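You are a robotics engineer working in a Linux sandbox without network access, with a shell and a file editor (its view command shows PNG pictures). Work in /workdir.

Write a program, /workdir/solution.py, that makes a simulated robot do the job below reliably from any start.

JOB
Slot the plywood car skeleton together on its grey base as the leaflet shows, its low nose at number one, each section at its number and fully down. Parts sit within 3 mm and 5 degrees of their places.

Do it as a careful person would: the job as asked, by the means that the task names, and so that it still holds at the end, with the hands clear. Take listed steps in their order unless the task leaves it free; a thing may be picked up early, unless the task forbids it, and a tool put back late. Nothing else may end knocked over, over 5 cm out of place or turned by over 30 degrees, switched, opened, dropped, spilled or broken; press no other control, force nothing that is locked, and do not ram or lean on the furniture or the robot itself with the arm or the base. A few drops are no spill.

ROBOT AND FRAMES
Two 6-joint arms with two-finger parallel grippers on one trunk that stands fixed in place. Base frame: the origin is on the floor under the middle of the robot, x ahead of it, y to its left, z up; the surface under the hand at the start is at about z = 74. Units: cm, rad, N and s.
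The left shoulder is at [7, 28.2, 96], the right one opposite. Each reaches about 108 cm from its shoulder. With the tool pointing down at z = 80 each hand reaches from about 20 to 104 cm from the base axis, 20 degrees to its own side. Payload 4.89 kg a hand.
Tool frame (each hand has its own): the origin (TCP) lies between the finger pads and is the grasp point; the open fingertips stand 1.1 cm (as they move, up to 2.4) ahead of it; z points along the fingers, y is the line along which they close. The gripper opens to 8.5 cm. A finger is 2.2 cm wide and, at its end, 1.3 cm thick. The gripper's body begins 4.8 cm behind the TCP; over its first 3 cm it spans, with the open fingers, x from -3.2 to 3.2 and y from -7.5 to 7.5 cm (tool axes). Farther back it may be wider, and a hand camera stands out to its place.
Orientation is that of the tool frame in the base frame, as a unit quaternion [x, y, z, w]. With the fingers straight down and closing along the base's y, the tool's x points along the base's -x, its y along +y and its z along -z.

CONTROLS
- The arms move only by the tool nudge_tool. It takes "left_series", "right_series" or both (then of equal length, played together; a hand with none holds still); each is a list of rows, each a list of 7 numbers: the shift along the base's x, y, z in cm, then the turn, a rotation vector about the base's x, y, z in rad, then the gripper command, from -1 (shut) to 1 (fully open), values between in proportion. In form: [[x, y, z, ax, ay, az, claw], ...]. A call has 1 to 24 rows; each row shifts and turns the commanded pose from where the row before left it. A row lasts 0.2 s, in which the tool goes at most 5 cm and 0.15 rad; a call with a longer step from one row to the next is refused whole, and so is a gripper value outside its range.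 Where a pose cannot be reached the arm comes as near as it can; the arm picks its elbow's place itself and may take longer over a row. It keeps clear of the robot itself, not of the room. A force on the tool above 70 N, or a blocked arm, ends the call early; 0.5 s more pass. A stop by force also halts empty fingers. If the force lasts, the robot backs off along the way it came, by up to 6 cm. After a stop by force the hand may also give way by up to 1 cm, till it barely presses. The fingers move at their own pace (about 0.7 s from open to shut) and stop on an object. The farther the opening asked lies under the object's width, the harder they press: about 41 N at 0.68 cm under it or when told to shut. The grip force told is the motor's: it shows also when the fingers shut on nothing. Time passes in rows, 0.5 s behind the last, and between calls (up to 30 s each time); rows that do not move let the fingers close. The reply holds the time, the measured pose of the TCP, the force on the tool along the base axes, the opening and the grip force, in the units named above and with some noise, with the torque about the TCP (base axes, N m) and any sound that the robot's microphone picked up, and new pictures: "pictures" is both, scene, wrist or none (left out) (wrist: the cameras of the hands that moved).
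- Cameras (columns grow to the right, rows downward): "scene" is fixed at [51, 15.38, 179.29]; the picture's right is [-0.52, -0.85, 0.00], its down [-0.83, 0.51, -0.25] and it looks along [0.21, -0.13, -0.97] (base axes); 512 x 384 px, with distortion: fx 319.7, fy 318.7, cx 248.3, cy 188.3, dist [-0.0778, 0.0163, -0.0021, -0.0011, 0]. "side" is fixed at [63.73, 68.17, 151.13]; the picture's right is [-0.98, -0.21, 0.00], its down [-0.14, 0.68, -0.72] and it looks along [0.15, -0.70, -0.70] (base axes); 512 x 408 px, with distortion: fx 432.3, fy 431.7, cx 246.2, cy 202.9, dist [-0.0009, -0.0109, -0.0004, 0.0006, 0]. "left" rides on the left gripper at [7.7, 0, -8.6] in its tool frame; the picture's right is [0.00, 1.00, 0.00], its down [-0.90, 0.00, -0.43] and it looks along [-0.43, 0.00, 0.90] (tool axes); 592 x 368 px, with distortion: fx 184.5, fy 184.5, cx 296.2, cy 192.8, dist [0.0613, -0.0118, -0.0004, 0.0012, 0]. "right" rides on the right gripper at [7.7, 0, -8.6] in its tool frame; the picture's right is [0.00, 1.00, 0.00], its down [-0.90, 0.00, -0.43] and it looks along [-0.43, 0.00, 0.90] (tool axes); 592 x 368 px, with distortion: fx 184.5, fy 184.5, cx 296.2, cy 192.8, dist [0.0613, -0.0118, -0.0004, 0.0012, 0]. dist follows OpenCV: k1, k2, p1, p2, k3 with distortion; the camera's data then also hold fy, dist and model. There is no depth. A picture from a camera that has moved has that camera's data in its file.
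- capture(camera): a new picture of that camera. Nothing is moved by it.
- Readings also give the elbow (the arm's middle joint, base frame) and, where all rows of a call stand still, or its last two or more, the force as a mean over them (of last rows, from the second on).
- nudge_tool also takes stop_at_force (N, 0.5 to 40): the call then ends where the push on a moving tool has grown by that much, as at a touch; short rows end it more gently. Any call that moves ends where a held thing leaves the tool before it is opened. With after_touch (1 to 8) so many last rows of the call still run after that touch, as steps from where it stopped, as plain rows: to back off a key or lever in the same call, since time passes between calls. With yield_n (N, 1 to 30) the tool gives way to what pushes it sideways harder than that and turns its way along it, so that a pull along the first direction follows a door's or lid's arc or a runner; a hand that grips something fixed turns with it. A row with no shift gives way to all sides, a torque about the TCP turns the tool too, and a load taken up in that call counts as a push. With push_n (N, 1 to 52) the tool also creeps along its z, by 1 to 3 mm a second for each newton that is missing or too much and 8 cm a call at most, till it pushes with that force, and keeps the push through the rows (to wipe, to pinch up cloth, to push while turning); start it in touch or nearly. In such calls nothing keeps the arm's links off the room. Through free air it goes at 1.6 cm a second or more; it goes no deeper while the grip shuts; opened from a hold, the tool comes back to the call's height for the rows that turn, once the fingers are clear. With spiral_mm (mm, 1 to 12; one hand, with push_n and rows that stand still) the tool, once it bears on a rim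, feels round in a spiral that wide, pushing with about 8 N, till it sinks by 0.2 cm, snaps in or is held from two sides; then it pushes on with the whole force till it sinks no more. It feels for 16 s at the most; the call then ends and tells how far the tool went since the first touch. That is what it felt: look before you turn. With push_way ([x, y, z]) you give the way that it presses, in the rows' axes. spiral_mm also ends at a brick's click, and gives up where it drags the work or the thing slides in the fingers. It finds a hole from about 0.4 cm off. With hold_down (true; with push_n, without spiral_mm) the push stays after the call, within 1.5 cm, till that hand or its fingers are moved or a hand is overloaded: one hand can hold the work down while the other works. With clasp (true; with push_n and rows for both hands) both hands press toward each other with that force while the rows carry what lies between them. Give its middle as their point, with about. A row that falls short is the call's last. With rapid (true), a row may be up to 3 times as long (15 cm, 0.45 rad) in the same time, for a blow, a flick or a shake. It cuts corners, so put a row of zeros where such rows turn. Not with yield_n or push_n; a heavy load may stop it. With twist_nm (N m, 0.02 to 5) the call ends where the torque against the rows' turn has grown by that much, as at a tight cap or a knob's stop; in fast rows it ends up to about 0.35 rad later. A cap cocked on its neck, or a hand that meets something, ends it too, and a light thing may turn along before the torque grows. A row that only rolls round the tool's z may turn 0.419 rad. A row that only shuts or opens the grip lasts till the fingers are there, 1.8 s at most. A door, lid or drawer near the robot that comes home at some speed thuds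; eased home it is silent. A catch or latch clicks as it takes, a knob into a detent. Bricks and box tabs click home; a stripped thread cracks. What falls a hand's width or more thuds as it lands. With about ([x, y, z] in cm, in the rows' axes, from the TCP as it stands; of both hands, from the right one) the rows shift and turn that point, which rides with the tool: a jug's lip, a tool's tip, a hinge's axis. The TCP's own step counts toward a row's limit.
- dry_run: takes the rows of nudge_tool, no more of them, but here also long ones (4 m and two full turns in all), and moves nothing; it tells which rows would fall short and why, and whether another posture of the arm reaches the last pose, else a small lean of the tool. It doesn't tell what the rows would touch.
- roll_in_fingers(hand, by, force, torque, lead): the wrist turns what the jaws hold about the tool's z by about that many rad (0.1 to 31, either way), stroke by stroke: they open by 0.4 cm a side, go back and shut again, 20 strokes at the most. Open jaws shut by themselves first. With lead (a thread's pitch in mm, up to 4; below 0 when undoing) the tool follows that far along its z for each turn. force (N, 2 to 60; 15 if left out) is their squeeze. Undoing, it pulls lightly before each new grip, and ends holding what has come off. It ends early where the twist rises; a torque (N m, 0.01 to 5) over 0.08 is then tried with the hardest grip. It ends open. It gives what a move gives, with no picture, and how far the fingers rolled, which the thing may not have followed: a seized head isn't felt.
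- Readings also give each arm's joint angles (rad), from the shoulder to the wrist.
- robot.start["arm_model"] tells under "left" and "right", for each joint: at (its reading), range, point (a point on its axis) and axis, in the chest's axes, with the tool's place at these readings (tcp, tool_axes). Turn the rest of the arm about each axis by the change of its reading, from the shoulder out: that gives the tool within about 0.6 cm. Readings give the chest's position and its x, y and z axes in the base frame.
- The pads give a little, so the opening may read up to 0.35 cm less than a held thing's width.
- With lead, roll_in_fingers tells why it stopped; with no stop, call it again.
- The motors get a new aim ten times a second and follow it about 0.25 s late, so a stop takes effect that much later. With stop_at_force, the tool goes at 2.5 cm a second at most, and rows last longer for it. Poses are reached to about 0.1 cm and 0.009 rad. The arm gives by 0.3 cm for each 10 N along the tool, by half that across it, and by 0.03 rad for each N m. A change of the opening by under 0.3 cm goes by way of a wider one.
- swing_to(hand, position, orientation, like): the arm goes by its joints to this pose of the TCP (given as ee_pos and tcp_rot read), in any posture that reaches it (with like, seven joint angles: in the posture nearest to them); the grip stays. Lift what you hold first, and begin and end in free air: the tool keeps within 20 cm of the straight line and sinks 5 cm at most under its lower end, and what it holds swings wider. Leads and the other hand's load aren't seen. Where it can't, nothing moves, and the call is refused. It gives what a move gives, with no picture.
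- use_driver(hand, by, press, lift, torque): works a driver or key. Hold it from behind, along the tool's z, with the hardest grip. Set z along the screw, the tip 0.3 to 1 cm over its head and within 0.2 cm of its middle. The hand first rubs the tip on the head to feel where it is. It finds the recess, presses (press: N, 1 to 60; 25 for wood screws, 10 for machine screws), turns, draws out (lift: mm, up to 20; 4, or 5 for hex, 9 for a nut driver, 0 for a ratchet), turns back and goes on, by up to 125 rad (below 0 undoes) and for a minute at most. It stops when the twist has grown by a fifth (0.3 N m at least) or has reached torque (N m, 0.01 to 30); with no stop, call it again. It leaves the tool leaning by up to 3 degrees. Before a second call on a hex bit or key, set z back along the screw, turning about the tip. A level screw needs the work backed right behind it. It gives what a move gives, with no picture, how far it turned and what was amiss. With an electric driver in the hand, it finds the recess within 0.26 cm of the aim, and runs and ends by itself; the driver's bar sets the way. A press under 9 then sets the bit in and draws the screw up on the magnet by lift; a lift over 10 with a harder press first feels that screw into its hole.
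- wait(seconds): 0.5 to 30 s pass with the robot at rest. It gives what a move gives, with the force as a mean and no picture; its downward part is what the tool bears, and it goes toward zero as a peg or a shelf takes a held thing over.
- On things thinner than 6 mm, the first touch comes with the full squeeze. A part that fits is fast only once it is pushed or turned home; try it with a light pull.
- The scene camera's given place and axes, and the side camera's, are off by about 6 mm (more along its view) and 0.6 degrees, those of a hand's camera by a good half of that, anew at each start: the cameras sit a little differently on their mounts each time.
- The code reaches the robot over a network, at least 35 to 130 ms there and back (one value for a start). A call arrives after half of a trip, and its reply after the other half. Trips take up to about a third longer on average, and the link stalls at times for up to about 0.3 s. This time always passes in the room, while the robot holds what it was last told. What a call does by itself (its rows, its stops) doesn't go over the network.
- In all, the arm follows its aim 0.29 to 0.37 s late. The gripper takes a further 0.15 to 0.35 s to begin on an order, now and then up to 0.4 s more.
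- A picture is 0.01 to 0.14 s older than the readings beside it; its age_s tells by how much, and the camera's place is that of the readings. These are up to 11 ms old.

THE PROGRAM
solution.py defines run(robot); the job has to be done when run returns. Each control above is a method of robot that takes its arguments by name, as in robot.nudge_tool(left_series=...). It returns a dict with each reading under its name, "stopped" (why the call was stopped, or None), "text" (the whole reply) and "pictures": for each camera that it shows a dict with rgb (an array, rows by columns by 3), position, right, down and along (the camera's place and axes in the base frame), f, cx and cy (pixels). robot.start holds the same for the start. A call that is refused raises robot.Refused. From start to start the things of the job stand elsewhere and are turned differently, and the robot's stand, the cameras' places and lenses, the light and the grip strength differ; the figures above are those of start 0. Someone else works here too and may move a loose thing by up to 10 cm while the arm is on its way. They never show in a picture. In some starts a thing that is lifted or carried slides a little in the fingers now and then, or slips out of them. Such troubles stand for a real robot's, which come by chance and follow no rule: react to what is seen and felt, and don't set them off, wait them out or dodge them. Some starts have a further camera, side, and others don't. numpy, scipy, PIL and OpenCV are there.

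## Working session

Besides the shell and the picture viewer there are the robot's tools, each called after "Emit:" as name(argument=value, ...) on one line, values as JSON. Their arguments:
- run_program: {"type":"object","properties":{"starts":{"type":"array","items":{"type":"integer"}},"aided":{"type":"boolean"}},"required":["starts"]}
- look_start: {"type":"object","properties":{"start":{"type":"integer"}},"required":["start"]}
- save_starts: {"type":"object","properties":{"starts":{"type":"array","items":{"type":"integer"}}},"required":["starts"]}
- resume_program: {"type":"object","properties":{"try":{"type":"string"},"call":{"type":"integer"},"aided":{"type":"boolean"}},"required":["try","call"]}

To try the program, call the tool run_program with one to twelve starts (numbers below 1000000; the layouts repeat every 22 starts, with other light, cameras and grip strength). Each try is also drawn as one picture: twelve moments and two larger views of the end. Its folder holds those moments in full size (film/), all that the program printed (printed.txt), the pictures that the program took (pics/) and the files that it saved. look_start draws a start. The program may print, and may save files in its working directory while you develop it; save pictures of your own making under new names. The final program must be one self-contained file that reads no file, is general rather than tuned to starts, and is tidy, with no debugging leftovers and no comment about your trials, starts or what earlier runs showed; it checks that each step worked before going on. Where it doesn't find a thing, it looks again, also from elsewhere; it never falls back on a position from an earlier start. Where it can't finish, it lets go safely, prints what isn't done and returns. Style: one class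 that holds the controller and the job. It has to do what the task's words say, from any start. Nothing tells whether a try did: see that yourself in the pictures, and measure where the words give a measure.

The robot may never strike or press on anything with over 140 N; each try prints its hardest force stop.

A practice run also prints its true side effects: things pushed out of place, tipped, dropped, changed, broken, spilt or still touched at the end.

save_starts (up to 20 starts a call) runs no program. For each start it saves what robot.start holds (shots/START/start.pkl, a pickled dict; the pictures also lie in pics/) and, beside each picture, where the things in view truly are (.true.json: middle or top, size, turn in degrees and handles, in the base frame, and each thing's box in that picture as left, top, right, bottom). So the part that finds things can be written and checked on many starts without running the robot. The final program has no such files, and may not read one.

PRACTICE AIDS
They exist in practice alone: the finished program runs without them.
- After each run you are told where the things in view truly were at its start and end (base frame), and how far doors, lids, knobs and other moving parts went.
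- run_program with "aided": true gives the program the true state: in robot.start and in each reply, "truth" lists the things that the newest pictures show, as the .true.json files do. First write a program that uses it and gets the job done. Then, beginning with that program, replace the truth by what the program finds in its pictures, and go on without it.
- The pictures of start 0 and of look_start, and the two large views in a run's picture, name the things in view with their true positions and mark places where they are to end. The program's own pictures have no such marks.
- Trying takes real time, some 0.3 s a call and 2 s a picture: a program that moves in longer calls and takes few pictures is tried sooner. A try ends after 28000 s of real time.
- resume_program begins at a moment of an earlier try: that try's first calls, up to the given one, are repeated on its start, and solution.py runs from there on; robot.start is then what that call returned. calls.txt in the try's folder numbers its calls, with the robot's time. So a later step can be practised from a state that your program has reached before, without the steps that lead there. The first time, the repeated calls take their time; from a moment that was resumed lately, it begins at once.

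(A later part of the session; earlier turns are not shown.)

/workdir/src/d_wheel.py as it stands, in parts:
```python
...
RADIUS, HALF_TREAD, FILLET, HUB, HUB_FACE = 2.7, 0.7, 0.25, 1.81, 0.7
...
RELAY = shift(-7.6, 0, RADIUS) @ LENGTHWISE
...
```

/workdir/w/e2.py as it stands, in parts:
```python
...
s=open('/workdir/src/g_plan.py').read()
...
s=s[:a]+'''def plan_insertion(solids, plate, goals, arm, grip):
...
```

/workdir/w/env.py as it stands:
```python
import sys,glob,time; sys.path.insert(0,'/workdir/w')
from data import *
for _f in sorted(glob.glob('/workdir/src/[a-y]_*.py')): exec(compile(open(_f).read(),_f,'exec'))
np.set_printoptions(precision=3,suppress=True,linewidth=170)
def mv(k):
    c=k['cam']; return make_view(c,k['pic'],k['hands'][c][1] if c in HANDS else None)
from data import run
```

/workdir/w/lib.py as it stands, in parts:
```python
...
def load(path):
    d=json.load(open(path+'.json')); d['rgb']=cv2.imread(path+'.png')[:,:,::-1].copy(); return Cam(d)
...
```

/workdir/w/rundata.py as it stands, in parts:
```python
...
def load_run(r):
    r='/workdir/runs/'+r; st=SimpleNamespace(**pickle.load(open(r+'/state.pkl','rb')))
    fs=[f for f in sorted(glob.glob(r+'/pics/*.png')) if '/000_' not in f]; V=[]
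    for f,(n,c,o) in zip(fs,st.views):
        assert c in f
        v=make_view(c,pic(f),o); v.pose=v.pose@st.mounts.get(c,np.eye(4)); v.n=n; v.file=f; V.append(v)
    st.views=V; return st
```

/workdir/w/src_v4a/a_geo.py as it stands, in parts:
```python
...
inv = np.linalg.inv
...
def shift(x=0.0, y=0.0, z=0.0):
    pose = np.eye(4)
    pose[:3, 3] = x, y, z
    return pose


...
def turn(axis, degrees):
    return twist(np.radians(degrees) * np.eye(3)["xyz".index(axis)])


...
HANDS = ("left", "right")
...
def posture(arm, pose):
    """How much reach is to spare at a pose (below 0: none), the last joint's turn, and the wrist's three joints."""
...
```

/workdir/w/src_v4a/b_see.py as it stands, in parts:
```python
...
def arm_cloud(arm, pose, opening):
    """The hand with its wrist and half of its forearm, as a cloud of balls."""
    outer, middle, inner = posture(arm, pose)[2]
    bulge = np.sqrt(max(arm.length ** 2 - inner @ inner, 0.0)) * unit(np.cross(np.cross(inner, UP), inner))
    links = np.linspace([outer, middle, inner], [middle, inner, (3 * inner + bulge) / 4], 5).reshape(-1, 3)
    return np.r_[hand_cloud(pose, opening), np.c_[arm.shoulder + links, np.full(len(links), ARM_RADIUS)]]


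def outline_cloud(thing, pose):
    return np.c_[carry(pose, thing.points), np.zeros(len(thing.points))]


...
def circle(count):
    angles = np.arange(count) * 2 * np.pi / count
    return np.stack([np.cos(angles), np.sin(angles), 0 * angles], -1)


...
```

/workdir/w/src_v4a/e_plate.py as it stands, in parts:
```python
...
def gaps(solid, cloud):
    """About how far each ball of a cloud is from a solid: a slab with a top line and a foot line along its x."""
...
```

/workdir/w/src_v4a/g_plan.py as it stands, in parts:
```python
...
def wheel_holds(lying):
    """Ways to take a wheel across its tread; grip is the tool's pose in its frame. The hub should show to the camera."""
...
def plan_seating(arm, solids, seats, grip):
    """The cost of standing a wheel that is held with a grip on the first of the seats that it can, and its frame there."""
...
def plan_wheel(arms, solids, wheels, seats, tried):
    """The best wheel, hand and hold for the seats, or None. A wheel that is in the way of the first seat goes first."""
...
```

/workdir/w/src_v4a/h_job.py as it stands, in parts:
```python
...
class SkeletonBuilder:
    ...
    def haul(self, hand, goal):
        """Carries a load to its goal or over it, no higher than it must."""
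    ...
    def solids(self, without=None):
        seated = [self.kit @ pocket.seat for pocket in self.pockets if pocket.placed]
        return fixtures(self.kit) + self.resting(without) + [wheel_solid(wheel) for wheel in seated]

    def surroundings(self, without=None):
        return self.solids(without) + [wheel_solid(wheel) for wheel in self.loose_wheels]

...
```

```bash
cd /workdir && cat src/z_dev.py src/zz_drops.txt mk.sh mkdrop.sh w/rundata.py w/ctx.sh w/t_h1.py w/t_w7.py; ls runs | tail -30
```

```text
# ---- dev logging
import time as _time, traceback as _tb, json as _json, pickle as _pk
np.set_printoptions(precision=2, suppress=True, linewidth=200)
_LOG = []; _B = [None]; _N = [0]; _VIEWS = []
def _log(*a):
    _LOG.append(' '.join(str(x) for x in a))
    with open('log.txt', 'a') as f: f.write(_LOG[-1] + '\n')
def _k(P):
    Q = inv(_B[0].kit) @ P
    return f'{Q[:3,3]} x{Q[:3,0].round(2).tolist()} y{Q[:3,1].round(2).tolist()} z{Q[:3,2].round(2).tolist()}'
class _Spy:
    def __init__(s, robot): s.r = robot; s.start = robot.start; s.Refused = robot.Refused
    def __getattr__(s, name):
        f = getattr(s.r, name)
        def g(**k):
            _N[0] += 1
            r = f(**k)
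            if name == 'capture':
                _log(f'#{_N[0]} capture {k["camera"]}')
                s.truth = r.get('truth')
                return r
            hs = [h for h in HANDS if h + '_series' in k] or [_B[0].holder() or 'left']
            h = hs[0]; rows = np.array(k.get(h + '_series', [[0] * 7]))
            ex = [l[:170] for l in r['text'].split('\n') if not l.startswith(('left_', 'right_', 'chest', 'time', 'truth')) and 'joints allow' not in l and 'stops so far' not in l]
            o = {a: b for a, b in k.items() if 'series' not in a}
            _log(f'#{_N[0]} t{r["time"]:.0f} {h[0].upper()} n{len(rows)} d{rows[:,:3].sum(0)} r{norm(rows[:,3:6].sum(0)):.3f} g{(rows[-1,6]+1)*4.25:.1f} {o or ""} -> {carry(inv(_B[0].kit), r[h+"_ee_pos"])} F{r.get(h+"_mean force",r[h+"_wrist_force"])} T{r[h+"_ft_torque"]} o{r[h+"_opening"]} {r[h+"_grip_force"]}N', *ex)
            return r
        return g
_OV = [0]
def _overlay(views, outline, frames, tag):
    for v, fr in list(zip(views, frames))[:3]:
        e = outline(inv(fr)[:3, 3]); p = pixels(v, carry(fr, e[:, 0]))
        if not np.isfinite(p).all(): continue
        H, W = v.image.shape[:2]
        lo = np.clip(p.min(0) - 25, 0, (W - 40, H - 40)).astype(int); hi = np.maximum(np.clip(p.max(0) + 25, 0, (W, H)).astype(int), lo + 40)
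        z = max(1, min(5, int(900 / (hi - lo).max())))
        im = cv2.resize(v.image[lo[1]:hi[1], lo[0]:hi[0]].astype(np.uint8), None, fx=z, fy=z, interpolation=cv2.INTER_CUBIC)
        for q in (p - lo + 0.5) * z - 0.5: cv2.circle(im, tuple(int(round(c)) for c in q), 1, (255, 0, 255), -1)
        _OV[0] += 1
        cv2.imwrite(f'ov_{_N[0]:03d}_{_OV[0]}_{tag}.jpg', im[:, :, ::-1])
def _wrapfit(name, outl):
    f = globals()[name]
    def g(views, *a, **k):
        pose, share = f(views, *a, **k)
        vs = views if isinstance(views, list) else [views]
        guess = [x for x in a if isinstance(x, np.ndarray)][0]; d = inv(guess) @ pose
        nm = getattr(a[0], 'name', '')
        if name != 'fit_wheel' or len(vs) == 1 or share > 0.6:
            _log(f'   {name} {nm} share {np.round(1.0 * share, 2)} moved {d[:3,3]} {np.degrees(rotvec(d))}', f'misfit {misfit(a[0], pose, guess):.2f}' if nm else '', 'at', _k(pose) if name != 'fit_base' else '')
        if len(vs) <= 3 and outl: _overlay(vs, lambda eye: outl(a, eye), [inv(v.pose) @ pose for v in vs], name[4:])
        if name == 'fit_facing':
            kit, sh = fit_pose(_B[0].screened(vs), base_outline, _B[0].kit, (1.0, 1.0, 0, 0, 0, 0.03), (0.8, 0.5, 0.3, 0.2, 0.2)); d = inv(_B[0].kit) @ kit
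            _log(f'     base in that view {sh} {d[:2,3]} {np.degrees(rotvec(d))[2]:.2f}')
        return pose, share
    globals()[name] = g
_wrapfit('fit_facing', lambda a, eye: plate_outline(a[0], eye))
_wrapfit('fit_plate', lambda a, eye: plate_outline(a[0], eye))
_wrapfit('fit_standing', lambda a, eye: crest_outline(a[0], eye))
_wrapfit('fit_wheel', lambda a, eye: wheel_outline(eye))
_wrapfit('fit_base', None)
def _wrapplan(name):
    f = globals()[name]
    def g(*a, **k):
        t = _time.process_time(); p = f(*a, **k)
        if name == 'match_crest': _log(f'   match_crest {a[1].name} {p[0]:.2f}')
        elif name == 'locate_plate': _log(f'   {name} {p[0]:.2f} {_k(p[1])} ({_time.process_time()-t:.0f}s)')
        elif p is None: _log(f'   {name} None ({_time.process_time()-t:.0f}s)')
        else: _log(f'   {name} ({_time.process_time()-t:.0f}s)', *[f'{n}={np.round(v,1) if isinstance(v,float) else v}' for n, v in vars(p).items() if not isinstance(v, np.ndarray)], 'grip', p.grip[:3, 3], p.grip[:3, 2])
        return p
    globals()[name] = g
for _n in ('plan_plate', 'plan_handover', 'plan_wheel', 'locate_plate', 'match_crest'): _wrapplan(_n)
def _wrapstep(name):
    f = getattr(SkeletonBuilder, name)
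    def g(self, *a, **k):
        _log('==', name, *[getattr(x, 'name', x) for x in a if not isinstance(x, (list, np.ndarray)) and not callable(x)])
        try: return f(self, *a, **k)
        except Exception as e:
            _log('!!', name, repr(e)[:200]); raise
    setattr(SkeletonBuilder, name, g)
for _n in [n for n in vars(SkeletonBuilder) if n.startswith(('place_', 'find_', 'put_', 'hand_over', 'inspect', 'survey'))]: _wrapstep(_n)
_look = SkeletonBuilder.look
def _looked(self, camera):
    _VIEWS.append((_N[0] + 1, camera, self.opening(camera) if camera in HANDS else None)); return _look(self, camera)
SkeletonBuilder.look = _looked
def run(robot):
    _LOG.clear(); _N[0] = 0; _VIEWS.clear()
    b = _B[0] = SkeletonBuilder(_Spy(robot))
    try: b.build()
    except Exception:
        _log(_tb.format_exc()); print(_tb.format_exc()[-300:])
    finally:
        _log('kit', b.kit[:3, 3], rotvec(b.kit)[2])
        _pk.dump(dict(kit=b.kit, mounts=b.mounts, arms=b.arms, plates=b.profiles + b.sections, pockets=b.pockets, loose=b.loose_wheels, views=_VIEWS), open('state.pkl', 'wb'))
        open('log.txt', 'w').write('\n'.join(_LOG) + '\n')
        print('calls', _N[0], 'time', b.readings['time'], *[l[3:100].replace('RuntimeError', '') for l in _LOG if l.startswith(('!! place', '!! insp', '!! put', '!! surv', 'DROP'))][:10], sep=' | ')

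# ---- dev: practise recovery by opening the fingers on the way
_DROP = {}; _RNG = [None]; _INHAUL = [False]
_haul = SkeletonBuilder.haul; _follow = SkeletonBuilder.follow
def _haul_drop(b, hand, goal):
    name = getattr(b.loads[hand], 'name', None) or [p.name for p in b.pockets if not p.placed][0]
    _INHAUL[0] = name if _DROP.get(name, 0) > 0 else False
    try: _haul(b, hand, goal)
    finally: _INHAUL[0] = False
def _follow_drop(b, hand, poses):
    if not _INHAUL[0]: return _follow(b, hand, poses)
    name = _INHAUL[0]; _DROP[name] -= 1
    poses = [b.pose(hand)] + poses + [poses[-1]] * 3
    steps = [np.append(e[:3, 3] - s[:3, 3], rotvec(e @ inv(s))) for s, e in zip(poses, poses[1:])]
    steps = [st / c for st in steps for c in [int(max(norm(st[:3]) / 2.5, norm(st[3:]) / 0.148)) + 1] for _ in range(c)]
    k = _RNG[0].integers(0, len(steps) - 2)
    g = min((b.opening(hand) + 0.6) / 4.25 - 1, 1)
    rows = [list(map(float, st)) + [-1.0 if i < k else float(g)] for i, st in enumerate(steps[:k + 4])]
    _log('   DROP', name, k, len(steps))
    for f in range(0, len(rows), 24): b.readings = b.robot.nudge_tool(**{hand + '_series': rows[f:f + 24]})
    b.play(hand, [STILL] * 6)
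SkeletonBuilder.haul = _haul_drop; SkeletonBuilder.follow = _follow_drop
_unf = SkeletonBuilder.unfinished; _bld = SkeletonBuilder.build
def _build(b):
    rng = _RNG[0] = np.random.default_rng(int(abs(b.readings['left_ee_pos'][0]) * 1000) + _SEED)
    _DROP.clear(); keep = {'A': 2, 'B': 6, 'C': 13}[_MODE[-1]]
    for m, stage in zip('ABC', (b.profiles, b.pockets, b.sections)):
        for p in stage: _DROP[p.name] = int(m in _MODE)
    names = [p.name for p in (b.profiles + b.pockets + b.sections)[:keep]]
    SkeletonBuilder.unfinished = lambda s: [x for x in _unf(s) if x[1].name in names and (len(x[1].setbacks) < 6 or x[0] is s.profiles)]
    _bld(b); b.look('scene')
SkeletonBuilder.build = _build
#!/bin/sh
# mk.sh [final]
cd /workdir
if [ "$1" = final ]; then cat src/[a-y]_*.py > solution.py; else cat src/[a-z]_*.py > solution.py; fi
python3 -m py_compile solution.py && wc -l solution.py
#!/bin/sh
# mkdrop.sh MODE SEED
cd /workdir; ./mk.sh; printf "\n_MODE='$1'; _SEED=$2\n" >> solution.py; cat src/zz_drops.txt >> solution.py; python3 -m py_compile solution.py
from env import *
import pickle
def load_run(r):
    r='/workdir/runs/'+r; st=SimpleNamespace(**pickle.load(open(r+'/state.pkl','rb')))
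    fs=[f for f in sorted(glob.glob(r+'/pics/*.png')) if '/000_' not in f]; V=[]
    for f,(n,c,o) in zip(fs,st.views):
        assert c in f
        v=make_view(c,pic(f),o); v.pose=v.pose@st.mounts.get(c,np.eye(4)); v.n=n; v.file=f; V.append(v)
    st.views=V; return st
#!/bin/sh
# ctx.sh RUN k before after : context of k-th setback
f=/workdir/runs/$1/log.txt; n=$(grep -n "^!! " $f | sed -n "$2p" | cut -d: -f1); sed -n "$((n-$3)),$((n+$4))p" $f | cut -c1-${5:-200}
from rundata import *
st=SimpleNamespace(**pickle.load(open('/workdir/runs/022_start35/state.pkl','rb')))
class B(SkeletonBuilder):
    def pose(s,hand): return s.at
    def opening(s,hand): return s.op
    def follow(s,hand,poses):
        l=s.loads[hand]; print('   ',len(poses),' '.join('%.0f,%.0f,%.1f'%(*carry(inv(s.kit)@p@l.held,l.points).mean(0)[:2],carry(inv(s.kit)@p@l.held,l.points)[:,2].min()) for p in poses[::2]+poses[-1:]))
for x,y in ((72,.5),(77,10.5)):
    b=B.__new__(B); kit=b.kit=shift(x,y,76); b.arms=st.arms; b.loads=dict.fromkeys(HANDS); b.gapes=dict.fromkeys(HANDS,0)
    b.profiles=[make_profile('a',1),make_profile('b',-1)]; b.sections=[make_section(n) for n in range(1,8)]
    b.pockets=[SimpleNamespace(seat=shift(x,y,RADIUS)@LENGTHWISE,placed=False) for x,y in POCKETS]; b.loose_wheels=[]
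    for p,hx in zip(b.profiles,PROFILE_HOLDERS): p.pose=kit@shift(hx,0,BOARD)@LENGTHWISE; p.resting=True
    for s,k in zip(b.sections,(1,3,6,4,5,2,0)): s.pose=kit@shift(*SECTION_HOLDERS[k],BOARD)@LENGTHWISE; s.resting=True
    for p in b.profiles+b.sections:
        if p is b.sections[0]:
            b.loose_wheels=[kit@shift(3.5,-36,-1.3)@turn('x',90),kit@shift(22,-26,1.5)@turn('z',57),kit@shift(-6,-23,1.5)@turn('z',-131),kit@shift(19,-35,.7)@turn('z',86)]
            for q in b.pockets:
                seats=(kit@q.seat,kit@RELAY); pl=plan_wheel(b.arms,b.solids(),b.loose_wheels,seats,[])
                b.loose_wheels=[w for w in b.loose_wheels if w is not pl.wheel]
                l=b.loads[pl.hand]=SimpleNamespace(held=inv(pl.grip),points=RADIUS*circle(12)[:,[0,2,1]]); b.op=5.4; b.at=shift(z=2.8)@pl.frame@pl.grip
                goal=plan_seating(b.arms[pl.hand],b.surroundings(),seats,pl.grip)[1]
                print('wheel',pl.hand,pl.index,(goal@pl.grip)[:3,2].round(1)); t=time.time(); b.haul(pl.hand,goal); b.loads[pl.hand]=None; q.placed=True
        t=time.time(); pl=plan_plate(b.arms,b.surroundings(p),p,list(kit@p.seats),[]); t1=time.time()
        p.resting=False; p.held=inv(pl.grip); b.loads[pl.hand]=p; b.op=.4; b.at=shift(z=2.8)@p.pose@pl.grip
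        print(p.name,pl.hand,round(pl.cost,1),f'{t1-t:.1f}s'); b.haul(pl.hand,pl.goal); b.loads[pl.hand]=None
        p.pose=kit@p.seats[0]; p.resting=True
    print(time.time()-t1)
from rundata import *
import re
def inspections(r):
    st=load_run(r)
    b=SkeletonBuilder.__new__(SkeletonBuilder)
    b.kit=st.kit;b.arms=st.arms;b.profiles=st.plates[:2];b.sections=st.plates[2:];b.pockets=st.pockets;b.loose_wheels=[];b.tried_grips=[]
    L=open('/workdir/runs/'+r+'/log.txt').read().split('\n'); out=[]
    for i in [k for k,l in enumerate(L) if l.startswith('== inspect')]:
        ns=[]
        for l in L[i+1:]:
            if l.startswith(('== place','== put','== insp','== find_plate')): break
            m=re.match(r'#(\d+) capture',l)
            if m: ns.append(int(m[1]))
        out.append([v for v in st.views if v.n in ns])
    return b,out
if __name__=='__main__':
    b,I=inspections('025_start58')
    for s in b.sections: s.pose=b.kit@s.home
    V=I[2]; W=b.kit@shift(-4.13,-16.1,2.77)
    ims=[]
    for v in V:
        p=pixels(v,carry(inv(v.pose),W[:3,3])); x,y=p.astype(int)
        if 0<=x<592 and 0<=y<368:
            im=cv2.getRectSubPix(v.image,(90,90),(float(p[0]),float(p[1]))); ims.append(cv2.resize(im,None,fx=3,fy=3,interpolation=cv2.INTER_CUBIC))
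    while len(ims)%5: ims.append(0*ims[0])
    cv2.imwrite('a.png',np.vstack([np.hstack(ims[i:i+5]) for i in range(0,len(ims),5)])[:,:,::-1])
023_start6
024_start0
024_start1
024_start2
024_start5
024_start6
025_start49
025_start50
025_start51
025_start52
025_start53
025_start54
025_start55
025_start56
025_start57
025_start58
025_start59
025_start60
026_start0
026_start1
026_start11
026_start14
026_start17
026_start19
026_start2
026_start3
026_start4
026_start5
026_start7
026_start9
```

```bash
cd /workdir && grep -n "^#2[4-7][0-9] \|^== \|^!! \|DROP\|plan_" runs/026_start9/log.txt | sed -n 1,200p | awk -F: '$1>330 && $1<470' | cut -c1-230; ls runs/026_start9; sed -n 260,268p runs/026_start9/calls.txt | cut -c1-1500
```

```text
337:== place_wheel the far rear wheel
338:   plan_wheel (4s) cost=1.8 width=5.4 gape=7.2 hand=right index=15 grip [0.   1.74 0.44] [ 0.   -0.77 -0.64]
371:!! place_wheel RuntimeError('it does not sit in its pocket')
372:== inspect
380:#240 t504 R n19 d[-13.77 -14.82   7.18] r2.267 g8.5  -> [  0.33 -27.93  22.22] F[0.2, -1.4, 0.0] T[-0.01, -0.03, 0.01] o8.51 0.1N
381:#241 capture right
382:#242 t506 R n6 d[15.85  1.94  0.33] r0.261 g8.5  -> [ 15.94 -25.94  22.4 ] F[-0.1, 0.6, -0.1] T[0.02, -0.03, 0.01] o8.51 0.1N
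383:#243 capture right
384:#244 t511 R n17 d[ -7.93 -11.89   0.15] r1.576 g8.5  -> [  8.24 -37.96  22.55] F[-0.6, -1.1, -0.8] T[0.0, -0.02, 0.0] o8.51 0.1N
385:#245 capture right
386:#246 t515 R n16 d[-28.36  -8.49   3.42] r1.602 g8.5  -> [-20.3  -46.41  25.95] F[-1.0, 0.4, 0.3] T[-0.02, 0.0, -0.02] o8.51 0.1N
387:#247 t518 L n14 d[ 33.86 -35.42  -7.32] r0.011 g8.5  -> [13.74  9.88 18.6 ] F[-0.4, 0.0, -0.1] T[-0.01, -0.01, -0.02] o8.53 0.1N
388:#248 capture left
389:#249 t523 L n19 d[ 0.31  3.22 -3.74] r2.276 g8.5  -> [14.04 13.18 14.73] F[-0.5, -0.2, 0.0] T[-0.01, 0.01, 0.01] o8.53 0.0N
390:#250 capture left
391:#251 t529 L n23 d[-22.79 -22.19   2.64] r2.322 g8.5  -> [-8.81 -9.   17.53] F[0.1, -0.8, -0.6] T[0.0, 0.04, 0.03] o8.53 0.1N
392:#252 capture left
400:== find_wheels
410:== place_wheel the far rear wheel
411:   plan_wheel (5s) cost=1.9 width=5.4 gape=7.2 hand=right index=5 grip [-0.    0.38  1.03] [ 0.   -0.34 -0.94]
412:#253 t543 L n15 d[-11.29  54.56   8.44] r0.607 g8.5  -> [-20.41  45.87  25.72] F[-0.2, 0.6, 0.0] T[0.01, 0.02, 0.02] o8.53 0.0N
413:#254 t549 R n24 d[12.02 44.54 -9.91] r3.017 g7.2  -> [-8.04 -1.81 16.09] F[0.0, 0.6, 0.1] T[0.0, -0.01, 0.0] o7.21 0.0N
414:#255 t550 R n2 d[ 0.5   1.86 -0.41] r0.126 g7.2  -> [-7.7   0.03 15.67] F[0.3, 0.6, 0.4] T[0.03, -0.01, 0.03] o7.21 0.0N
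415:#256 capture right
417:#257 t553 R n14 d[-0.06 -0.08 -6.89] r0.000 g7.2 {'stop_at_force': 5} -> [-7.73 -0.01  8.82] F[-0.4, 0.1, -0.1] T[-0.01, 0.04, 0.0] o7.21 0.0N
418:#258 capture right
420:#259 t555 R n5 d[-0.06 -0.09 -2.25] r0.000 g7.2 {'stop_at_force': 5} -> [-7.82 -0.16  6.64] F[-0.3, 0.1, 0.4] T[0.01, -0.02, 0.0] o7.21 0.0N
421:#260 t557 R n6 d[ 0.03  0.06 -2.87] r0.000 g7.2 {'stop_at_force': 5} -> [-7.7  -0.1   3.71] F[-0.6, 0.6, 0.6] T[0.01, 0.0, -0.01] o7.21 0.1N
422:#261 t559 R n1 d[0. 0. 0.] r0.000 g0.0  -> [-7.69 -0.11  3.7 ] F[0.0, -0.27, 0.19] T[0.01, 0.01, 0.02] o5.4 21.0N
423:#262 t561 R n6 d[0.  0.  2.8] r0.000 g0.0 {'stop_at_force': 15} -> [-7.7  -0.15  6.55] F[-0.1, -0.3, -0.6] T[0.0, 0.02, 0.03] o5.4 20.5N
424:#263 t567 R n24 d[ 7.59 -0.06 10.6 ] r1.579 g0.0  -> [-0.1  -0.14 17.13] F[0.5, -1.0, -1.0] T[-0.01, 0.0, 0.01] o5.4 21.2N
425:#264 t572 R n24 d[  7.79  -2.76 -10.69] r1.620 g0.0  -> [ 5.46 -1.69 12.56] F[-0.2, 0.8, -2.0] T[-0.08, -0.01, 0.03] o7.49 0.4N stops so far: 1, the hardest at 96 N stopped in row 24 (right hand): the force on the tool passed 
426:#265 t575 R n1 d[0 0 0] r0.000 g4.2 {'seconds': 1.5} -> [ 5.81 -1.65 12.71] F[0.12, -0.02, -0.03] T[-0.04, 0.01, 0.02] o0.02 15.4N stops so far: 1, the hardest at 96 N
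427:!! place_wheel RuntimeError('it slipped out of the fingers')
428:== inspect
429:#266 t576 R n2 d[-0.96 -0.54  3.72] r0.000 g0.0  -> [ 4.84 -2.15 16.53] F[-0.1, 0.2, 0.0] T[-0.03, -0.02, 0.01] o0.02 15.1N stops so far: 1, the hardest at 96 N
430:#267 t579 R n8 d[-13.6   11.14   0.84] r0.961 g8.5  -> [-8.74  8.95 17.31] F[0.3, -0.8, 0.3] T[-0.01, 0.0, 0.01] o8.53 0.1N stops so far: 1, the hardest at 96 N
431:#268 capture right
432:#269 t582 R n9 d[ 22.44 -18.94   1.09] r0.609 g8.5  -> [13.67 -9.84 18.22] F[-0.6, 0.3, 1.0] T[0.0, 0.03, 0.02] o8.53 0.1N stops so far: 1, the hardest at 96 N
433:#270 capture right
434:#271 t586 R n19 d[ 0.38 -3.27 -3.36] r2.271 g8.5  -> [ 14.07 -13.21  14.85] F[-0.3, 0.2, -0.1] T[0.0, -0.03, 0.01] o8.53 0.1N stops so far: 1, the hardest at 96 N
435:#272 capture right
436:#273 t591 R n19 d[-13.65 -14.8    7.25] r2.271 g8.5  -> [  0.4  -28.04  22.32] F[-0.3, -0.4, 0.0] T[0.0, -0.01, 0.02] o8.53 0.1N stops so far: 1, the hardest at 96 N
437:#274 capture right
438:#275 t593 R n6 d[15.78  2.04  0.23] r0.263 g8.5  -> [ 16.13 -25.82  22.45] F[-0.6, 0.3, -0.3] T[0.0, -0.02, -0.03] o8.53 0.1N stops so far: 1, the hardest at 96 N
439:#276 capture right
440:#277 t598 R n17 d[ -8.13 -12.01   0.1 ] r1.571 g8.5  -> [  8.23 -37.83  22.65] F[-0.6, 0.0, -0.1] T[0.01, 0.02, 0.02] o8.53 0.1N stops so far: 1, the hardest at 96 N
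441:#278 capture right
442:#279 t602 R n16 d[-28.33  -8.64   3.32] r1.603 g8.5  -> [-20.21 -46.59  25.95] F[-0.7, -0.1, -0.1] T[-0.02, 0.02, 0.02] o8.53 0.1N stops so far: 1, the hardest at 96 N
456:== find_wheels
467:== place_wheel the far rear wheel
468:   plan_wheel (4s) cost=2.0 width=5.4 gape=7.2 hand=right index=19 grip [0.   1.76 0.  ] [ 0.   -0.94 -0.34]
calls.txt
film
film.png
log.txt
ov_036_10_standing.jpg
ov_036_11_standing.jpg
ov_036_12_standing.jpg
ov_036_13_standing.jpg
ov_036_14_standing.jpg
ov_036_1_standing.jpg
ov_036_2_standing.jpg
ov_036_3_standing.jpg
ov_036_4_standing.jpg
ov_036_5_standing.jpg
ov_036_6_standing.jpg
ov_036_7_standing.jpg
ov_036_8_standing.jpg
ov_036_9_standing.jpg
ov_038_15_standing.jpg
ov_045_16_facing.jpg
ov_047_17_facing.jpg
ov_063_18_plate.jpg
ov_063_19_plate.jpg
ov_063_20_plate.jpg
ov_063_21_plate.jpg
ov_063_22_plate.jpg
ov_063_23_plate.jpg
ov_066_24_standing.jpg
ov_074_25_facing.jpg
ov_076_26_facing.jpg
ov_089_27_plate.jpg
ov_089_28_plate.jpg
ov_089_29_plate.jpg
ov_089_30_plate.jpg
ov_089_31_plate.jpg
ov_089_32_plate.jpg
ov_112_33_wheel.jpg
ov_114_34_wheel.jpg
ov_145_35_wheel.jpg
ov_147_36_wheel.jpg
ov_158_37_wheel.jpg
ov_171_38_wheel.jpg
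ov_175_39_wheel.jpg
ov_177_40_wheel.jpg
ov_207_41_wheel.jpg
ov_209_42_wheel.jpg
ov_218_43_wheel.jpg
ov_232_44_wheel.jpg
ov_256_45_wheel.jpg
ov_258_46_wheel.jpg
ov_288_47_wheel.jpg
ov_291_48_wheel.jpg
ov_300_49_wheel.jpg
ov_310_50_wheel.jpg
ov_334_51_wheel.jpg
ov_336_52_wheel.jpg
ov_345_53_wheel.jpg
ov_355_54_wheel.jpg
ov_359_55_wheel.jpg
ov_361_56_wheel.jpg
ov_401_57_wheel.jpg
ov_403_58_wheel.jpg
ov_420_59_wheel.jpg
ov_429_60_wheel.jpg
ov_473_61_standing.jpg
ov_480_62_facing.jpg
ov_482_63_facing.jpg
ov_495_64_plate.jpg
ov_495_65_plate.jpg
ov_495_66_plate.jpg
ov_495_67_plate.jpg
ov_495_68_plate.jpg
ov_495_69_plate.jpg
pics
printed.txt
solution.py
state.pkl
260 557.1 s nudge_tool
261 559.0 s nudge_tool
262 560.9 s nudge_tool
263 567.3 s nudge_tool
264 572.5 s nudge_tool
265 574.6 s wait
266 575.8 s nudge_tool
267 579.0 s nudge_tool
268 579.1 s capture
```

```bash
cd /workdir/w && cat > v1.py <<'E'
from rundata import *
import sys
st=load_run(sys.argv[1]); ns=list(map(int,sys.argv[2:]))
ims=[v.image.astype(np.uint8).copy() for n in ns for v in st.views if v.n==n]
ims=[cv2.resize(i,(592,368)) for i in ims]
for i,n in zip(ims,ns): cv2.putText(i,str(n),(5,20),0,.7,(255,0,255),2)
while len(ims)%2: ims.append(0*ims[0])
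cv2.imwrite('a.png',np.vstack([np.hstack(ims[i:i+2]) for i in range(0,len(ims),2)])[:,:,::-1])
E
python3 v1.py 026_start9 248 250 270 272; sed -n 393,410p ../runs/026_start9/log.txt | cut -c1-200;  sed -n 456,467p ../runs/026_start9/log.txt | cut -c1-200
```

```text
   fit_base  share 1.0 moved [-0.    0.02  0.  ] [ 0.    0.   -0.02]  at 
   fit_plate the far side profile share [0.57 0.74 0.67 0.68 0.   0.54 0.74 0.76 0.56] moved [-0.09  0.1  -0.03] [-0.07  0.15  0.  ] misfit 0.14 at [ 3.9  -0.09 -0.03] x[-0.0, 1.0, -0.0] y[-1.0, -0.0,
   fit_plate the far side profile share [0.57 0.74 0.66 0.68 0.   0.54 0.75 0.76 0.56] moved [-0.09  0.1  -0.93] [-0.07  0.15  0.  ] misfit 0.94 at [ 3.9  -0.09 -0.03] x[-0.0, 1.0, -0.0] y[-1.0, -0.0,
   fit_plate the far side profile share [0.43 0.69 0.69 0.72 0.   0.57 0.75 0.53 0.52] moved [-0.03  0.1  -1.77] [-0.03 -0.19 -0.04] misfit 1.78 at [ 3.9  -0.03  0.03] x[0.0, 1.0, 0.0] y[-1.0, 0.0, -0
   fit_plate the near side profile share [0.62 0.47 0.09 0.76 0.   0.58 0.2  0.07 0.72] moved [-0.06  0.1   0.09] [-0.3   0.06  0.15] misfit 0.17 at [-2.1  -0.06  0.09] x[-0.0, 1.0, -0.0] y[-1.0, -0.0
   fit_plate the near side profile share [0.62 0.48 0.1  0.75 0.   0.58 0.21 0.08 0.73] moved [-0.06  0.1  -0.8 ] [-0.34  0.07  0.16] misfit 0.81 at [-2.1  -0.06  0.1 ] x[-0.0, 1.0, -0.0] y[-1.0, -0.0
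   fit_plate the near side profile share [0.22 0.06 0.03 0.39 0.   0.34 0.   0.06 0.3 ] moved [-0.18  0.49  0.48] [ 2.05  2.31 -0.69] misfit 0.66 at [-2.49 -0.18  2.28] x[0.01, 1.0, -0.04] y[-1.0, 0.0
== find_wheels
   fit_wheel  share 0.8 moved [0.03 0.07 0.09] [-0.15  0.   -0.4 ]  at [ 7.33 10.53  2.79] x[0.01, 1.0, 0.0] y[-1.0, 0.01, -0.0] z[-0.0, 0.0, 1.0]
   fit_wheel  share 1.0 moved [ 0.01 -0.02  0.01] [-0.01 -0.    0.17]  at [ 25.46 -17.91   0.78] x[-0.2, 0.96, -0.2] y[-0.98, -0.2, -0.0] z[-0.04, 0.19, 0.98]
   fit_wheel  share 0.98 moved [ 0.01 -0.01 -0.  ] [-0.15  0.   -0.5 ]  at [  5.49 -27.93   0.12] x[0.97, 0.0, -0.22] y[0.22, -0.03, 0.97] z[-0.0, -1.0, -0.03]
   fit_wheel  share 1.0 moved [-0.03 -0.47  0.08] [-0.13 -0.   -3.39]  at [ 25.46 -17.91   0.78] x[-0.2, 0.98, 0.0] y[-0.98, -0.2, -0.0] z[-0.0, -0.0, 1.0]
   fit_wheel  share 0.95 moved [-0.   -0.13  0.05] [ 0.08 -0.   14.69]  at [-7.37 -0.03  2.75] x[0.01, 1.0, 0.0] y[-1.0, 0.01, 0.0] z[0.0, -0.0, 1.0]
   fit_wheel  share 1.0 moved [ 0.02 -0.48 -0.09] [-0.94 -0.   -0.71]  at [ 25.46 -17.91   0.78] x[-0.2, 0.98, -0.09] y[-0.98, -0.2, -0.0] z[-0.02, 0.09, 1.0]
   fit_wheel  share 0.95 moved [-0.24 -0.57  0.04] [ 7.81 -0.    2.18]  at [-7.37 -0.03  2.75] x[0.0, 0.99, -0.17] y[-1.0, 0.0, -0.0] z[-0.0, 0.17, 0.99]
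   fit_wheel  share 0.98 moved [-0.01  0.62 -0.07] [  1.58  -0.   -12.27]  at [  5.49 -27.93   0.12] x[0.98, 0.0, -0.21] y[0.21, -0.03, 0.98] z[-0.0, -1.0, -0.03]
   fit_wheel  share 0.98 moved [ 0.12 -0.34 -0.04] [-2.63  0.   -7.07]  at [  5.49 -27.93   0.12] x[0.97, -0.14, -0.22] y[0.22, -0.03, 0.98] z[-0.14, -0.99, 0.0]
== place_wheel the far rear wheel
== find_wheels
   fit_wheel  share 0.77 moved [0.08 0.02 0.18] [-0.24  0.   -0.86]  at [ 7.38 10.58  2.88] x[0.02, 1.0, 0.0] y[-1.0, 0.02, -0.0] z[-0.0, 0.0, 1.0]
   fit_wheel  share 0.99 moved [ 0.    0.02 -0.01] [-0.04 -0.   -0.2 ]  at [ 25.51 -17.86   0.76] x[-0.19, 0.96, -0.2] y[-0.98, -0.2, -0.0] z[-0.04, 0.19, 0.98]
   fit_wheel  share 0.96 moved [ 0.   -0.01 -0.  ] [ 0.2  -0.   -0.25]  at [  5.57 -27.9    0.11] x[0.97, 0.01, -0.23] y[0.23, -0.03, 0.97] z[-0.0, -1.0, -0.03]
   fit_wheel  share 0.99 moved [ 0.   -0.53  0.06] [-0.11 -0.   -3.5 ]  at [ 25.51 -17.86   0.76] x[-0.2, 0.98, 0.0] y[-0.98, -0.2, -0.0] z[-0.0, -0.0, 1.0]
   fit_wheel  share 0.99 moved [-1.19  0.67  0.06] [ -0.14  -0.   -18.46]  at [ 25.51 -17.86   0.76] x[-0.2, 0.98, 0.0] y[-0.98, -0.2, -0.0] z[-0.0, -0.0, 1.0]
   fit_wheel  share 1.0 moved [ 0.16 -0.22 -0.12] [-14.39  -0.     4.18]  at [ 25.51 -17.86   0.76] x[-0.2, 0.97, 0.12] y[-0.98, -0.2, 0.0] z[0.03, -0.11, 0.99]
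   fit_wheel  share 0.99 moved [-0.28  0.76  0.48] [  0.12  -0.   -15.7 ]  at [10.72 -2.48  0.26] x[0.96, 0.0, -0.27] y[0.27, -0.0, 0.96] z[-0.0, -1.0, -0.0]
   fit_wheel  share 0.96 moved [-0.43  0.61 -0.1 ] [  1.89  -0.   -12.51]  at [  5.57 -27.9    0.11] x[0.98, 0.0, -0.22] y[0.22, -0.03, 0.98] z[-0.0, -1.0, -0.03]
   fit_wheel  share 0.97 moved [-0.02 -0.25 -0.02] [ 9.46  0.   -2.34]  at [  5.57 -27.9    0.11] x[0.97, 0.1, -0.22] y[0.23, -0.03, 0.97] z[0.09, -0.99, -0.05]
   fit_wheel  share 0.98 moved [ 0.11 -0.29 -0.01] [-3.97 -0.   -3.63]  at [10.72 -2.48  0.27] x[0.9, 0.35, -0.26] y[0.28, -0.0, 0.96] z[0.33, -0.94, -0.1]
== place_wheel the far rear wheel
```

View /workdir/w/a.png

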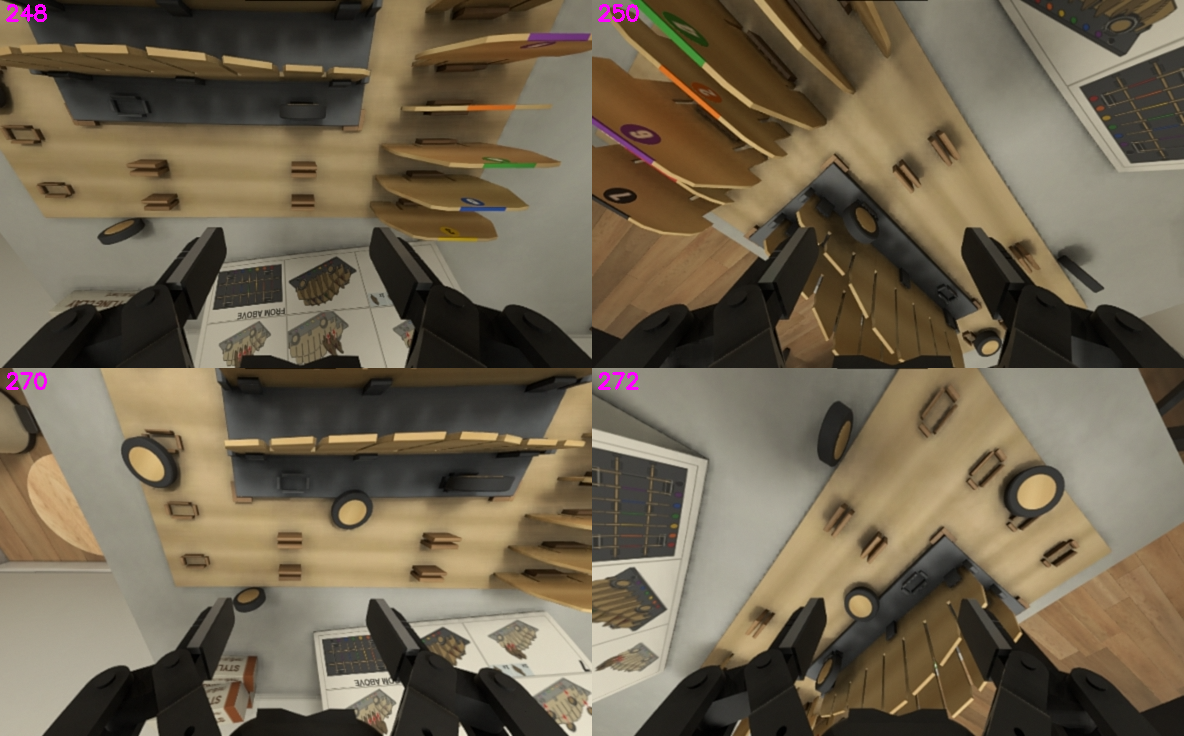

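```bash
cd /workdir/w && cat > t_h2.py <<'E'
from rundata import *
st=SimpleNamespace(**pickle.load(open('/workdir/runs/026_start9/state.pkl','rb')))
class B(SkeletonBuilder):
    def pose(s,hand): return s.at
    def opening(s,hand): return s.op
    def follow(s,hand,poses):
        l=s.loads[hand]
        for p in poses:
            cl=np.r_[arm_cloud(s.arms[hand],p,s.op),outline_cloud(l,p@l.held)]
            q=inv(s.kit)@p
            print(q[:3,3].round(1),q[:3,2].round(2),q[:3,1].round(2),'roll %.2f'%posture(s.arms[hand],p)[1],'spare %.1f'%posture(s.arms[hand],p)[0],'gap',[round(gaps(x,cl).min(),1) for x in s.profiles])
b=B.__new__(B); kit=b.kit=st.kit; b.arms=st.arms; b.loads=dict.fromkeys(HANDS); b.gapes=dict.fromkeys(HANDS,0)
b.profiles=st.plates[:2]; b.sections=st.plates[2:]; b.pockets=st.pockets; b.loose_wheels=[]
print(kit[:3,3])
for p in b.profiles: p.pose=kit@p.seats[0]; p.resting=True
for p in b.sections: p.pose=kit@p.home; p.resting=True
for q in b.pockets: q.placed=False
b.pockets[0].placed=True
seats=(kit@b.pockets[1].seat,kit@RELAY)
pl=plan_wheel(b.arms,b.solids(),[kit@RELAY],seats,[])
print(pl.index,pl.hand)
pl.grip=list(wheel_holds(False))[5].grip
for fl in (0,180):
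  l=b.loads['right']=SimpleNamespace(held=inv(pl.grip),points=RADIUS*circle(12)[:,[0,2,1]]); b.op=5.4; b.at=shift(z=2.8)@kit@RELAY@turn('z',fl)@pl.grip
  if (inv(kit)@b.at)[0,3]>-7.6: continue
  goal=plan_seating(b.arms['right'],b.surroundings(),seats,pl.grip)[1]
  b.haul('right',goal)
E
python3 t_h2.py; sed -n 425p ../runs/026_start9/log.txt; grep -n "stopped in" ../runs/026_start9/log.txt | cut -c1-420
```

```text
[84.281 10.141 76.029]
24 left
[-8.   0.   6.5] [ 0.34 -0.   -0.94] [-0. -1. -0.] roll -2.73 spare 8.1 gap [np.float64(4.1), np.float64(2.6)]
[-8.   0.   6.5] [ 0.34 -0.   -0.94] [-0. -1. -0.] roll -2.73 spare 8.1 gap [np.float64(4.1), np.float64(2.6)]
[-8.   0.   6.5] [ 0.34 -0.   -0.94] [-0. -1. -0.] roll -2.73 spare 8.1 gap [np.float64(4.1), np.float64(2.6)]
[-8.   0.   6.5] [ 0.34 -0.   -0.94] [-0. -1. -0.] roll -2.73 spare 8.1 gap [np.float64(4.1), np.float64(2.6)]
#264 t572 R n24 d[  7.79  -2.76 -10.69] r1.620 g0.0  -> [ 5.46 -1.69 12.56] F[-0.2, 0.8, -2.0] T[-0.08, -0.01, 0.03] o7.49 0.4N stops so far: 1, the hardest at 96 N stopped in row 24 (right hand): the force on the tool passed its limit at 96 N (the readings are from after the stop); the commanded pose is now the measured one
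425:#264 t572 R n24 d[  7.79  -2.76 -10.69] r1.620 g0.0  -> [ 5.46 -1.69 12.56] F[-0.2, 0.8, -2.0] T[-0.08, -0.01, 0.03] o7.49 0.4N stops so far: 1, the hardest at 96 N stopped in row 24 (right hand): the force on the tool passed its limit at 96 N (the readings are from after the stop); the commanded pose is now the measured one
656:#410 t913 R n5 d[-0.06  0.18 -2.01] r0.000 g0.0 {'stop_at_force': 5} -> [-5.5  10.36  6.21] F[0.9, -1.3, 1.3] T[0.04, -0.01, -0.03] o5.32 20.7N stops so far: 1, the hardest at 96 N stopped in row 3 (right hand): the force on the tool changed by as much as was asked; the commanded pose now lies on the row's line, as far along as the tool got
660:#412 t916 R n4 d[ 0.05  0.12 -1.96] r0.000 g0.0 {'stop_at_force': 5} -> [-5.62 10.35  6.17] F[0.8, -2.4, 1.8] T[0.04, 0.0, -0.03] o5.32 21.2N stops so far: 1, the hardest at 96 N stopped in row 2 (right hand): the force on the tool changed by as much as was asked; the commanded pose now lies on the row's line, as far along as the tool got
663:#413 t922 R n24 d[25.91 -1.76  0.26] r0.216 g0.0  -> [19.18 11.06 12.4 ] F[-2.0, -0.6, 5.6] T[0.03, -0.08, -0.26] o8.35 3.1N stops so far: 2, the hardest at 96 N stopped in row 24 (right hand): the force on the tool passed its limit at 84 N (the readings are from after the stop); the commanded pose is now the measured one
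665:!! put_back RuntimeError('stopped in row 24 (right hand): the force on the tool passed its limit at 84 N (the readings are from after the stop); the commanded pose is now the measured one')
667:#415 t926 R n17 d[-24.78  -0.55  -0.11] r0.192 g0.0  -> [12.32 11.26 13.03] F[-15.2, 0.9, 16.7] T[-0.44, -0.15, -0.38] o5.89 17.8N stops so far: 2, the hardest at 96 N stopped in row 8 (right hand): the held thing left the tool; the commanded pose is now the measured one
669:!! place_wheel RuntimeError('stopped in row 8 (right hand): the held thing left the tool; the commanded pose is now the measured one')
```

```bash
cd /workdir/w && sed -n 636,672p ../runs/026_start9/log.txt | cut -c1-175; python3 v1.py 026_start9 401 403 409 420 418 422; python3 - <<'E'
from rundata import *
st=load_run('026_start9'); print([v.n for v in st.views if 395<v.n<440])
E
```

```text
   fit_wheel  share 0.8 moved [-0.03  0.04  0.03] [-0.06  0.   -0.05]  at [  7.36 -10.53   2.73] x[0.0, 1.0, 0.0] y[-1.0, 0.0, -0.0] z[-0.0, 0.0, 1.0]
   fit_wheel  share 0.99 moved [-0.   -0.01 -0.  ] [-0.08  0.    0.09]  at [ 25.5  -17.89   0.76] x[-0.2, 0.97, 0.12] y[-0.98, -0.2, -0.0] z[0.02, -0.12, 0.99]
   fit_wheel  share 0.99 moved [-0.02 -0.51  0.06] [-0.14  0.   -3.46]  at [ 25.5  -17.89   0.76] x[-0.2, 0.98, 0.0] y[-0.98, -0.2, -0.0] z[-0.0, -0.0, 1.0]
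   fit_wheel  share 0.66 moved [-0.39  0.05  0.38] [-0.01 -0.   -5.48]  at [38.61 -3.55  1.08] x[0.99, 0.17, 0.0] y[-0.17, 0.99, -0.0] z[-0.0, 0.0, 1.0]
   fit_wheel  share 0.97 moved [-1.2   0.66  0.05] [ -0.58  -0.   -17.4 ]  at [ 25.53 -17.87   0.75] x[-0.22, 0.98, 0.0] y[-0.98, -0.22, -0.01] z[-0.01, -0.0, 1.0]
   fit_wheel  share 0.99 moved [ 0.07 -0.19 -0.31] [-9.27 -0.    7.09]  at [ 25.5  -17.89   0.76] x[-0.2, 0.98, -0.02] y[-0.98, -0.2, -0.0] z[-0.01, 0.02, 1.0]
== place_wheel the near front wheel
   plan_wheel (0s) cost=1.2 width=5.4 gape=7.2 hand=right index=22 grip [-0.    0.14  0.38] [ 0.   -0.34 -0.94]
#400 t890 R n5 d[ 4.01 -7.51 -4.8 ] r0.291 g7.2  -> [ 25.29 -17.81  16.01] F[0.0, 0.2, -0.3] T[0.01, -0.03, 0.02] o7.25 0.1N stops so far: 1, the hardest at 96 N
#401 capture right
   fit_wheel  share 0.94 moved [ 0.01  0.01 -0.  ] [0.15 0.   0.26]  at [ 25.48 -17.88   0.76] x[-0.2, 0.97, 0.12] y[-0.98, -0.21, -0.0] z[0.02, -0.11, 0.99]
#402 t894 R n20 d[ 0.07 -0.14 -9.88] r0.000 g7.2 {'stop_at_force': 5} -> [ 25.37 -17.84   6.33] F[0.1, -0.2, 0.5] T[-0.01, -0.03, -0.03] o7.25 0.2N stops so far: 1, the hardes
#403 capture right
   fit_wheel  share 0.98 moved [-0.    0.02 -0.01] [ 0.06  0.   -0.32]  at [ 25.46 -17.88   0.76] x[-0.2, 0.97, 0.12] y[-0.98, -0.2, 0.0] z[0.02, -0.11, 0.99]
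#404 t896 R n5 d[-0.04 -0.12 -2.4 ] r0.000 g7.2 {'stop_at_force': 5} -> [ 25.26 -18.01   3.87] F[-0.2, 1.1, -0.3] T[-0.02, -0.02, 0.02] o7.25 0.1N stops so far: 1, the hardest
#405 t898 R n6 d[ 0.07  0.05 -2.74] r0.000 g7.2 {'stop_at_force': 5} -> [ 25.27 -17.9    1.07] F[0.5, 0.0, -0.3] T[-0.01, 0.04, 0.01] o7.25 0.1N stops so far: 1, the hardest a
#406 t900 R n1 d[0. 0. 0.] r0.000 g0.0  -> [ 25.27 -17.91   1.1 ] F[0.0, -0.12, 0.24] T[0.0, 0.0, 0.02] o5.32 20.3N stops so far: 1, the hardest at 96 N
#407 t902 R n6 d[0.  0.  2.8] r0.000 g0.0 {'stop_at_force': 15} -> [ 25.37 -17.89   3.84] F[0.5, -0.1, -0.5] T[-0.01, 0.0, -0.05] o5.32 20.5N stops so far: 1, the hardest at 9
#408 t908 R n24 d[-28.8    0.08   8.66] r0.215 g0.0  -> [ -3.52 -17.86  12.62] F[-0.1, -0.5, -0.6] T[-0.01, 0.03, 0.01] o5.32 21.0N stops so far: 1, the hardest at 96 N
#409 t912 R n19 d[-2.15 28.32 -6.66] r0.016 g0.0  -> [-5.53 10.31  6.25] F[-0.3, -5.0, 5.1] T[0.13, -0.07, -0.1] o5.32 20.5N stops so far: 1, the hardest at 96 N
#410 t913 R n5 d[-0.06  0.18 -2.01] r0.000 g0.0 {'stop_at_force': 5} -> [-5.5  10.36  6.21] F[0.9, -1.3, 1.3] T[0.04, -0.01, -0.03] o5.32 20.7N stops so far: 1, the hardest at
!! place_wheel RuntimeError('it met something on its way down')
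== place_wheel the near front wheel
#411 t915 R n5 d[-0.09  0.14 -0.37] r0.007 g0.0  -> [-5.64 10.37  6.2 ] F[1.0, -4.5, 5.9] T[0.18, -0.15, -0.12] o5.32 20.7N stops so far: 1, the hardest at 96 N
#412 t916 R n4 d[ 0.05  0.12 -1.96] r0.000 g0.0 {'stop_at_force': 5} -> [-5.62 10.35  6.17] F[0.8, -2.4, 1.8] T[0.04, 0.0, -0.03] o5.32 21.2N stops so far: 1, the hardest at 9
!! place_wheel RuntimeError('it met something on its way down')
== put_back
#413 t922 R n24 d[25.91 -1.76  0.26] r0.216 g0.0  -> [19.18 11.06 12.4 ] F[-2.0, -0.6, 5.6] T[0.03, -0.08, -0.26] o8.35 3.1N stops so far: 2, the hardest at 96 N stopped in ro
#414 t924 R n1 d[0 0 0] r0.000 g4.2 {'seconds': 1.5} -> [19.19 11.06 12.54] F[-2.69, -0.15, 7.08] T[0.04, 0.03, -0.2] o8.16 4.1N stops so far: 2, the hardest at 96 N
!! put_back RuntimeError('stopped in row 24 (right hand): the force on the tool passed its limit at 84 N (the readings are from after the stop); the commanded pose is now the 
== place_wheel the near front wheel
#415 t926 R n17 d[-24.78  -0.55  -0.11] r0.192 g0.0  -> [12.32 11.26 13.03] F[-15.2, 0.9, 16.7] T[-0.44, -0.15, -0.38] o5.89 17.8N stops so far: 2, the hardest at 96 N stopped
#416 t928 R n1 d[0 0 0] r0.000 g4.2 {'seconds': 1.5} -> [12.27 11.31 13.01] F[-15.25, 1.73, 16.68] T[-0.39, -0.03, -0.42] o5.46 21.1N stops so far: 2, the hardest at 96 N
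!! place_wheel RuntimeError('stopped in row 8 (right hand): the held thing left the tool; the commanded pose is now the measured one')
== place_wheel the near front wheel
#417 t932 R n14 d[-17.86  -0.8   -0.87] r0.135 g0.0  -> [-5.24 10.28 11.08] F[-0.2, 0.1, 0.0] T[-0.01, -0.01, 0.0] o5.46 20.4N stops so far: 2, the hardest at 96 N
#418 t934 R n7 d[-0.35  0.22 -5.24] r0.018 g0.0  -> [-5.5  10.65  5.8 ] F[0.6, -0.3, 0.1] T[0.02, 0.01, 0.0] o5.46 20.0N stops so far: 2, the hardest at 96 N
[396, 399, 401, 403, 420, 429, 432, 434, 436, 438]
```

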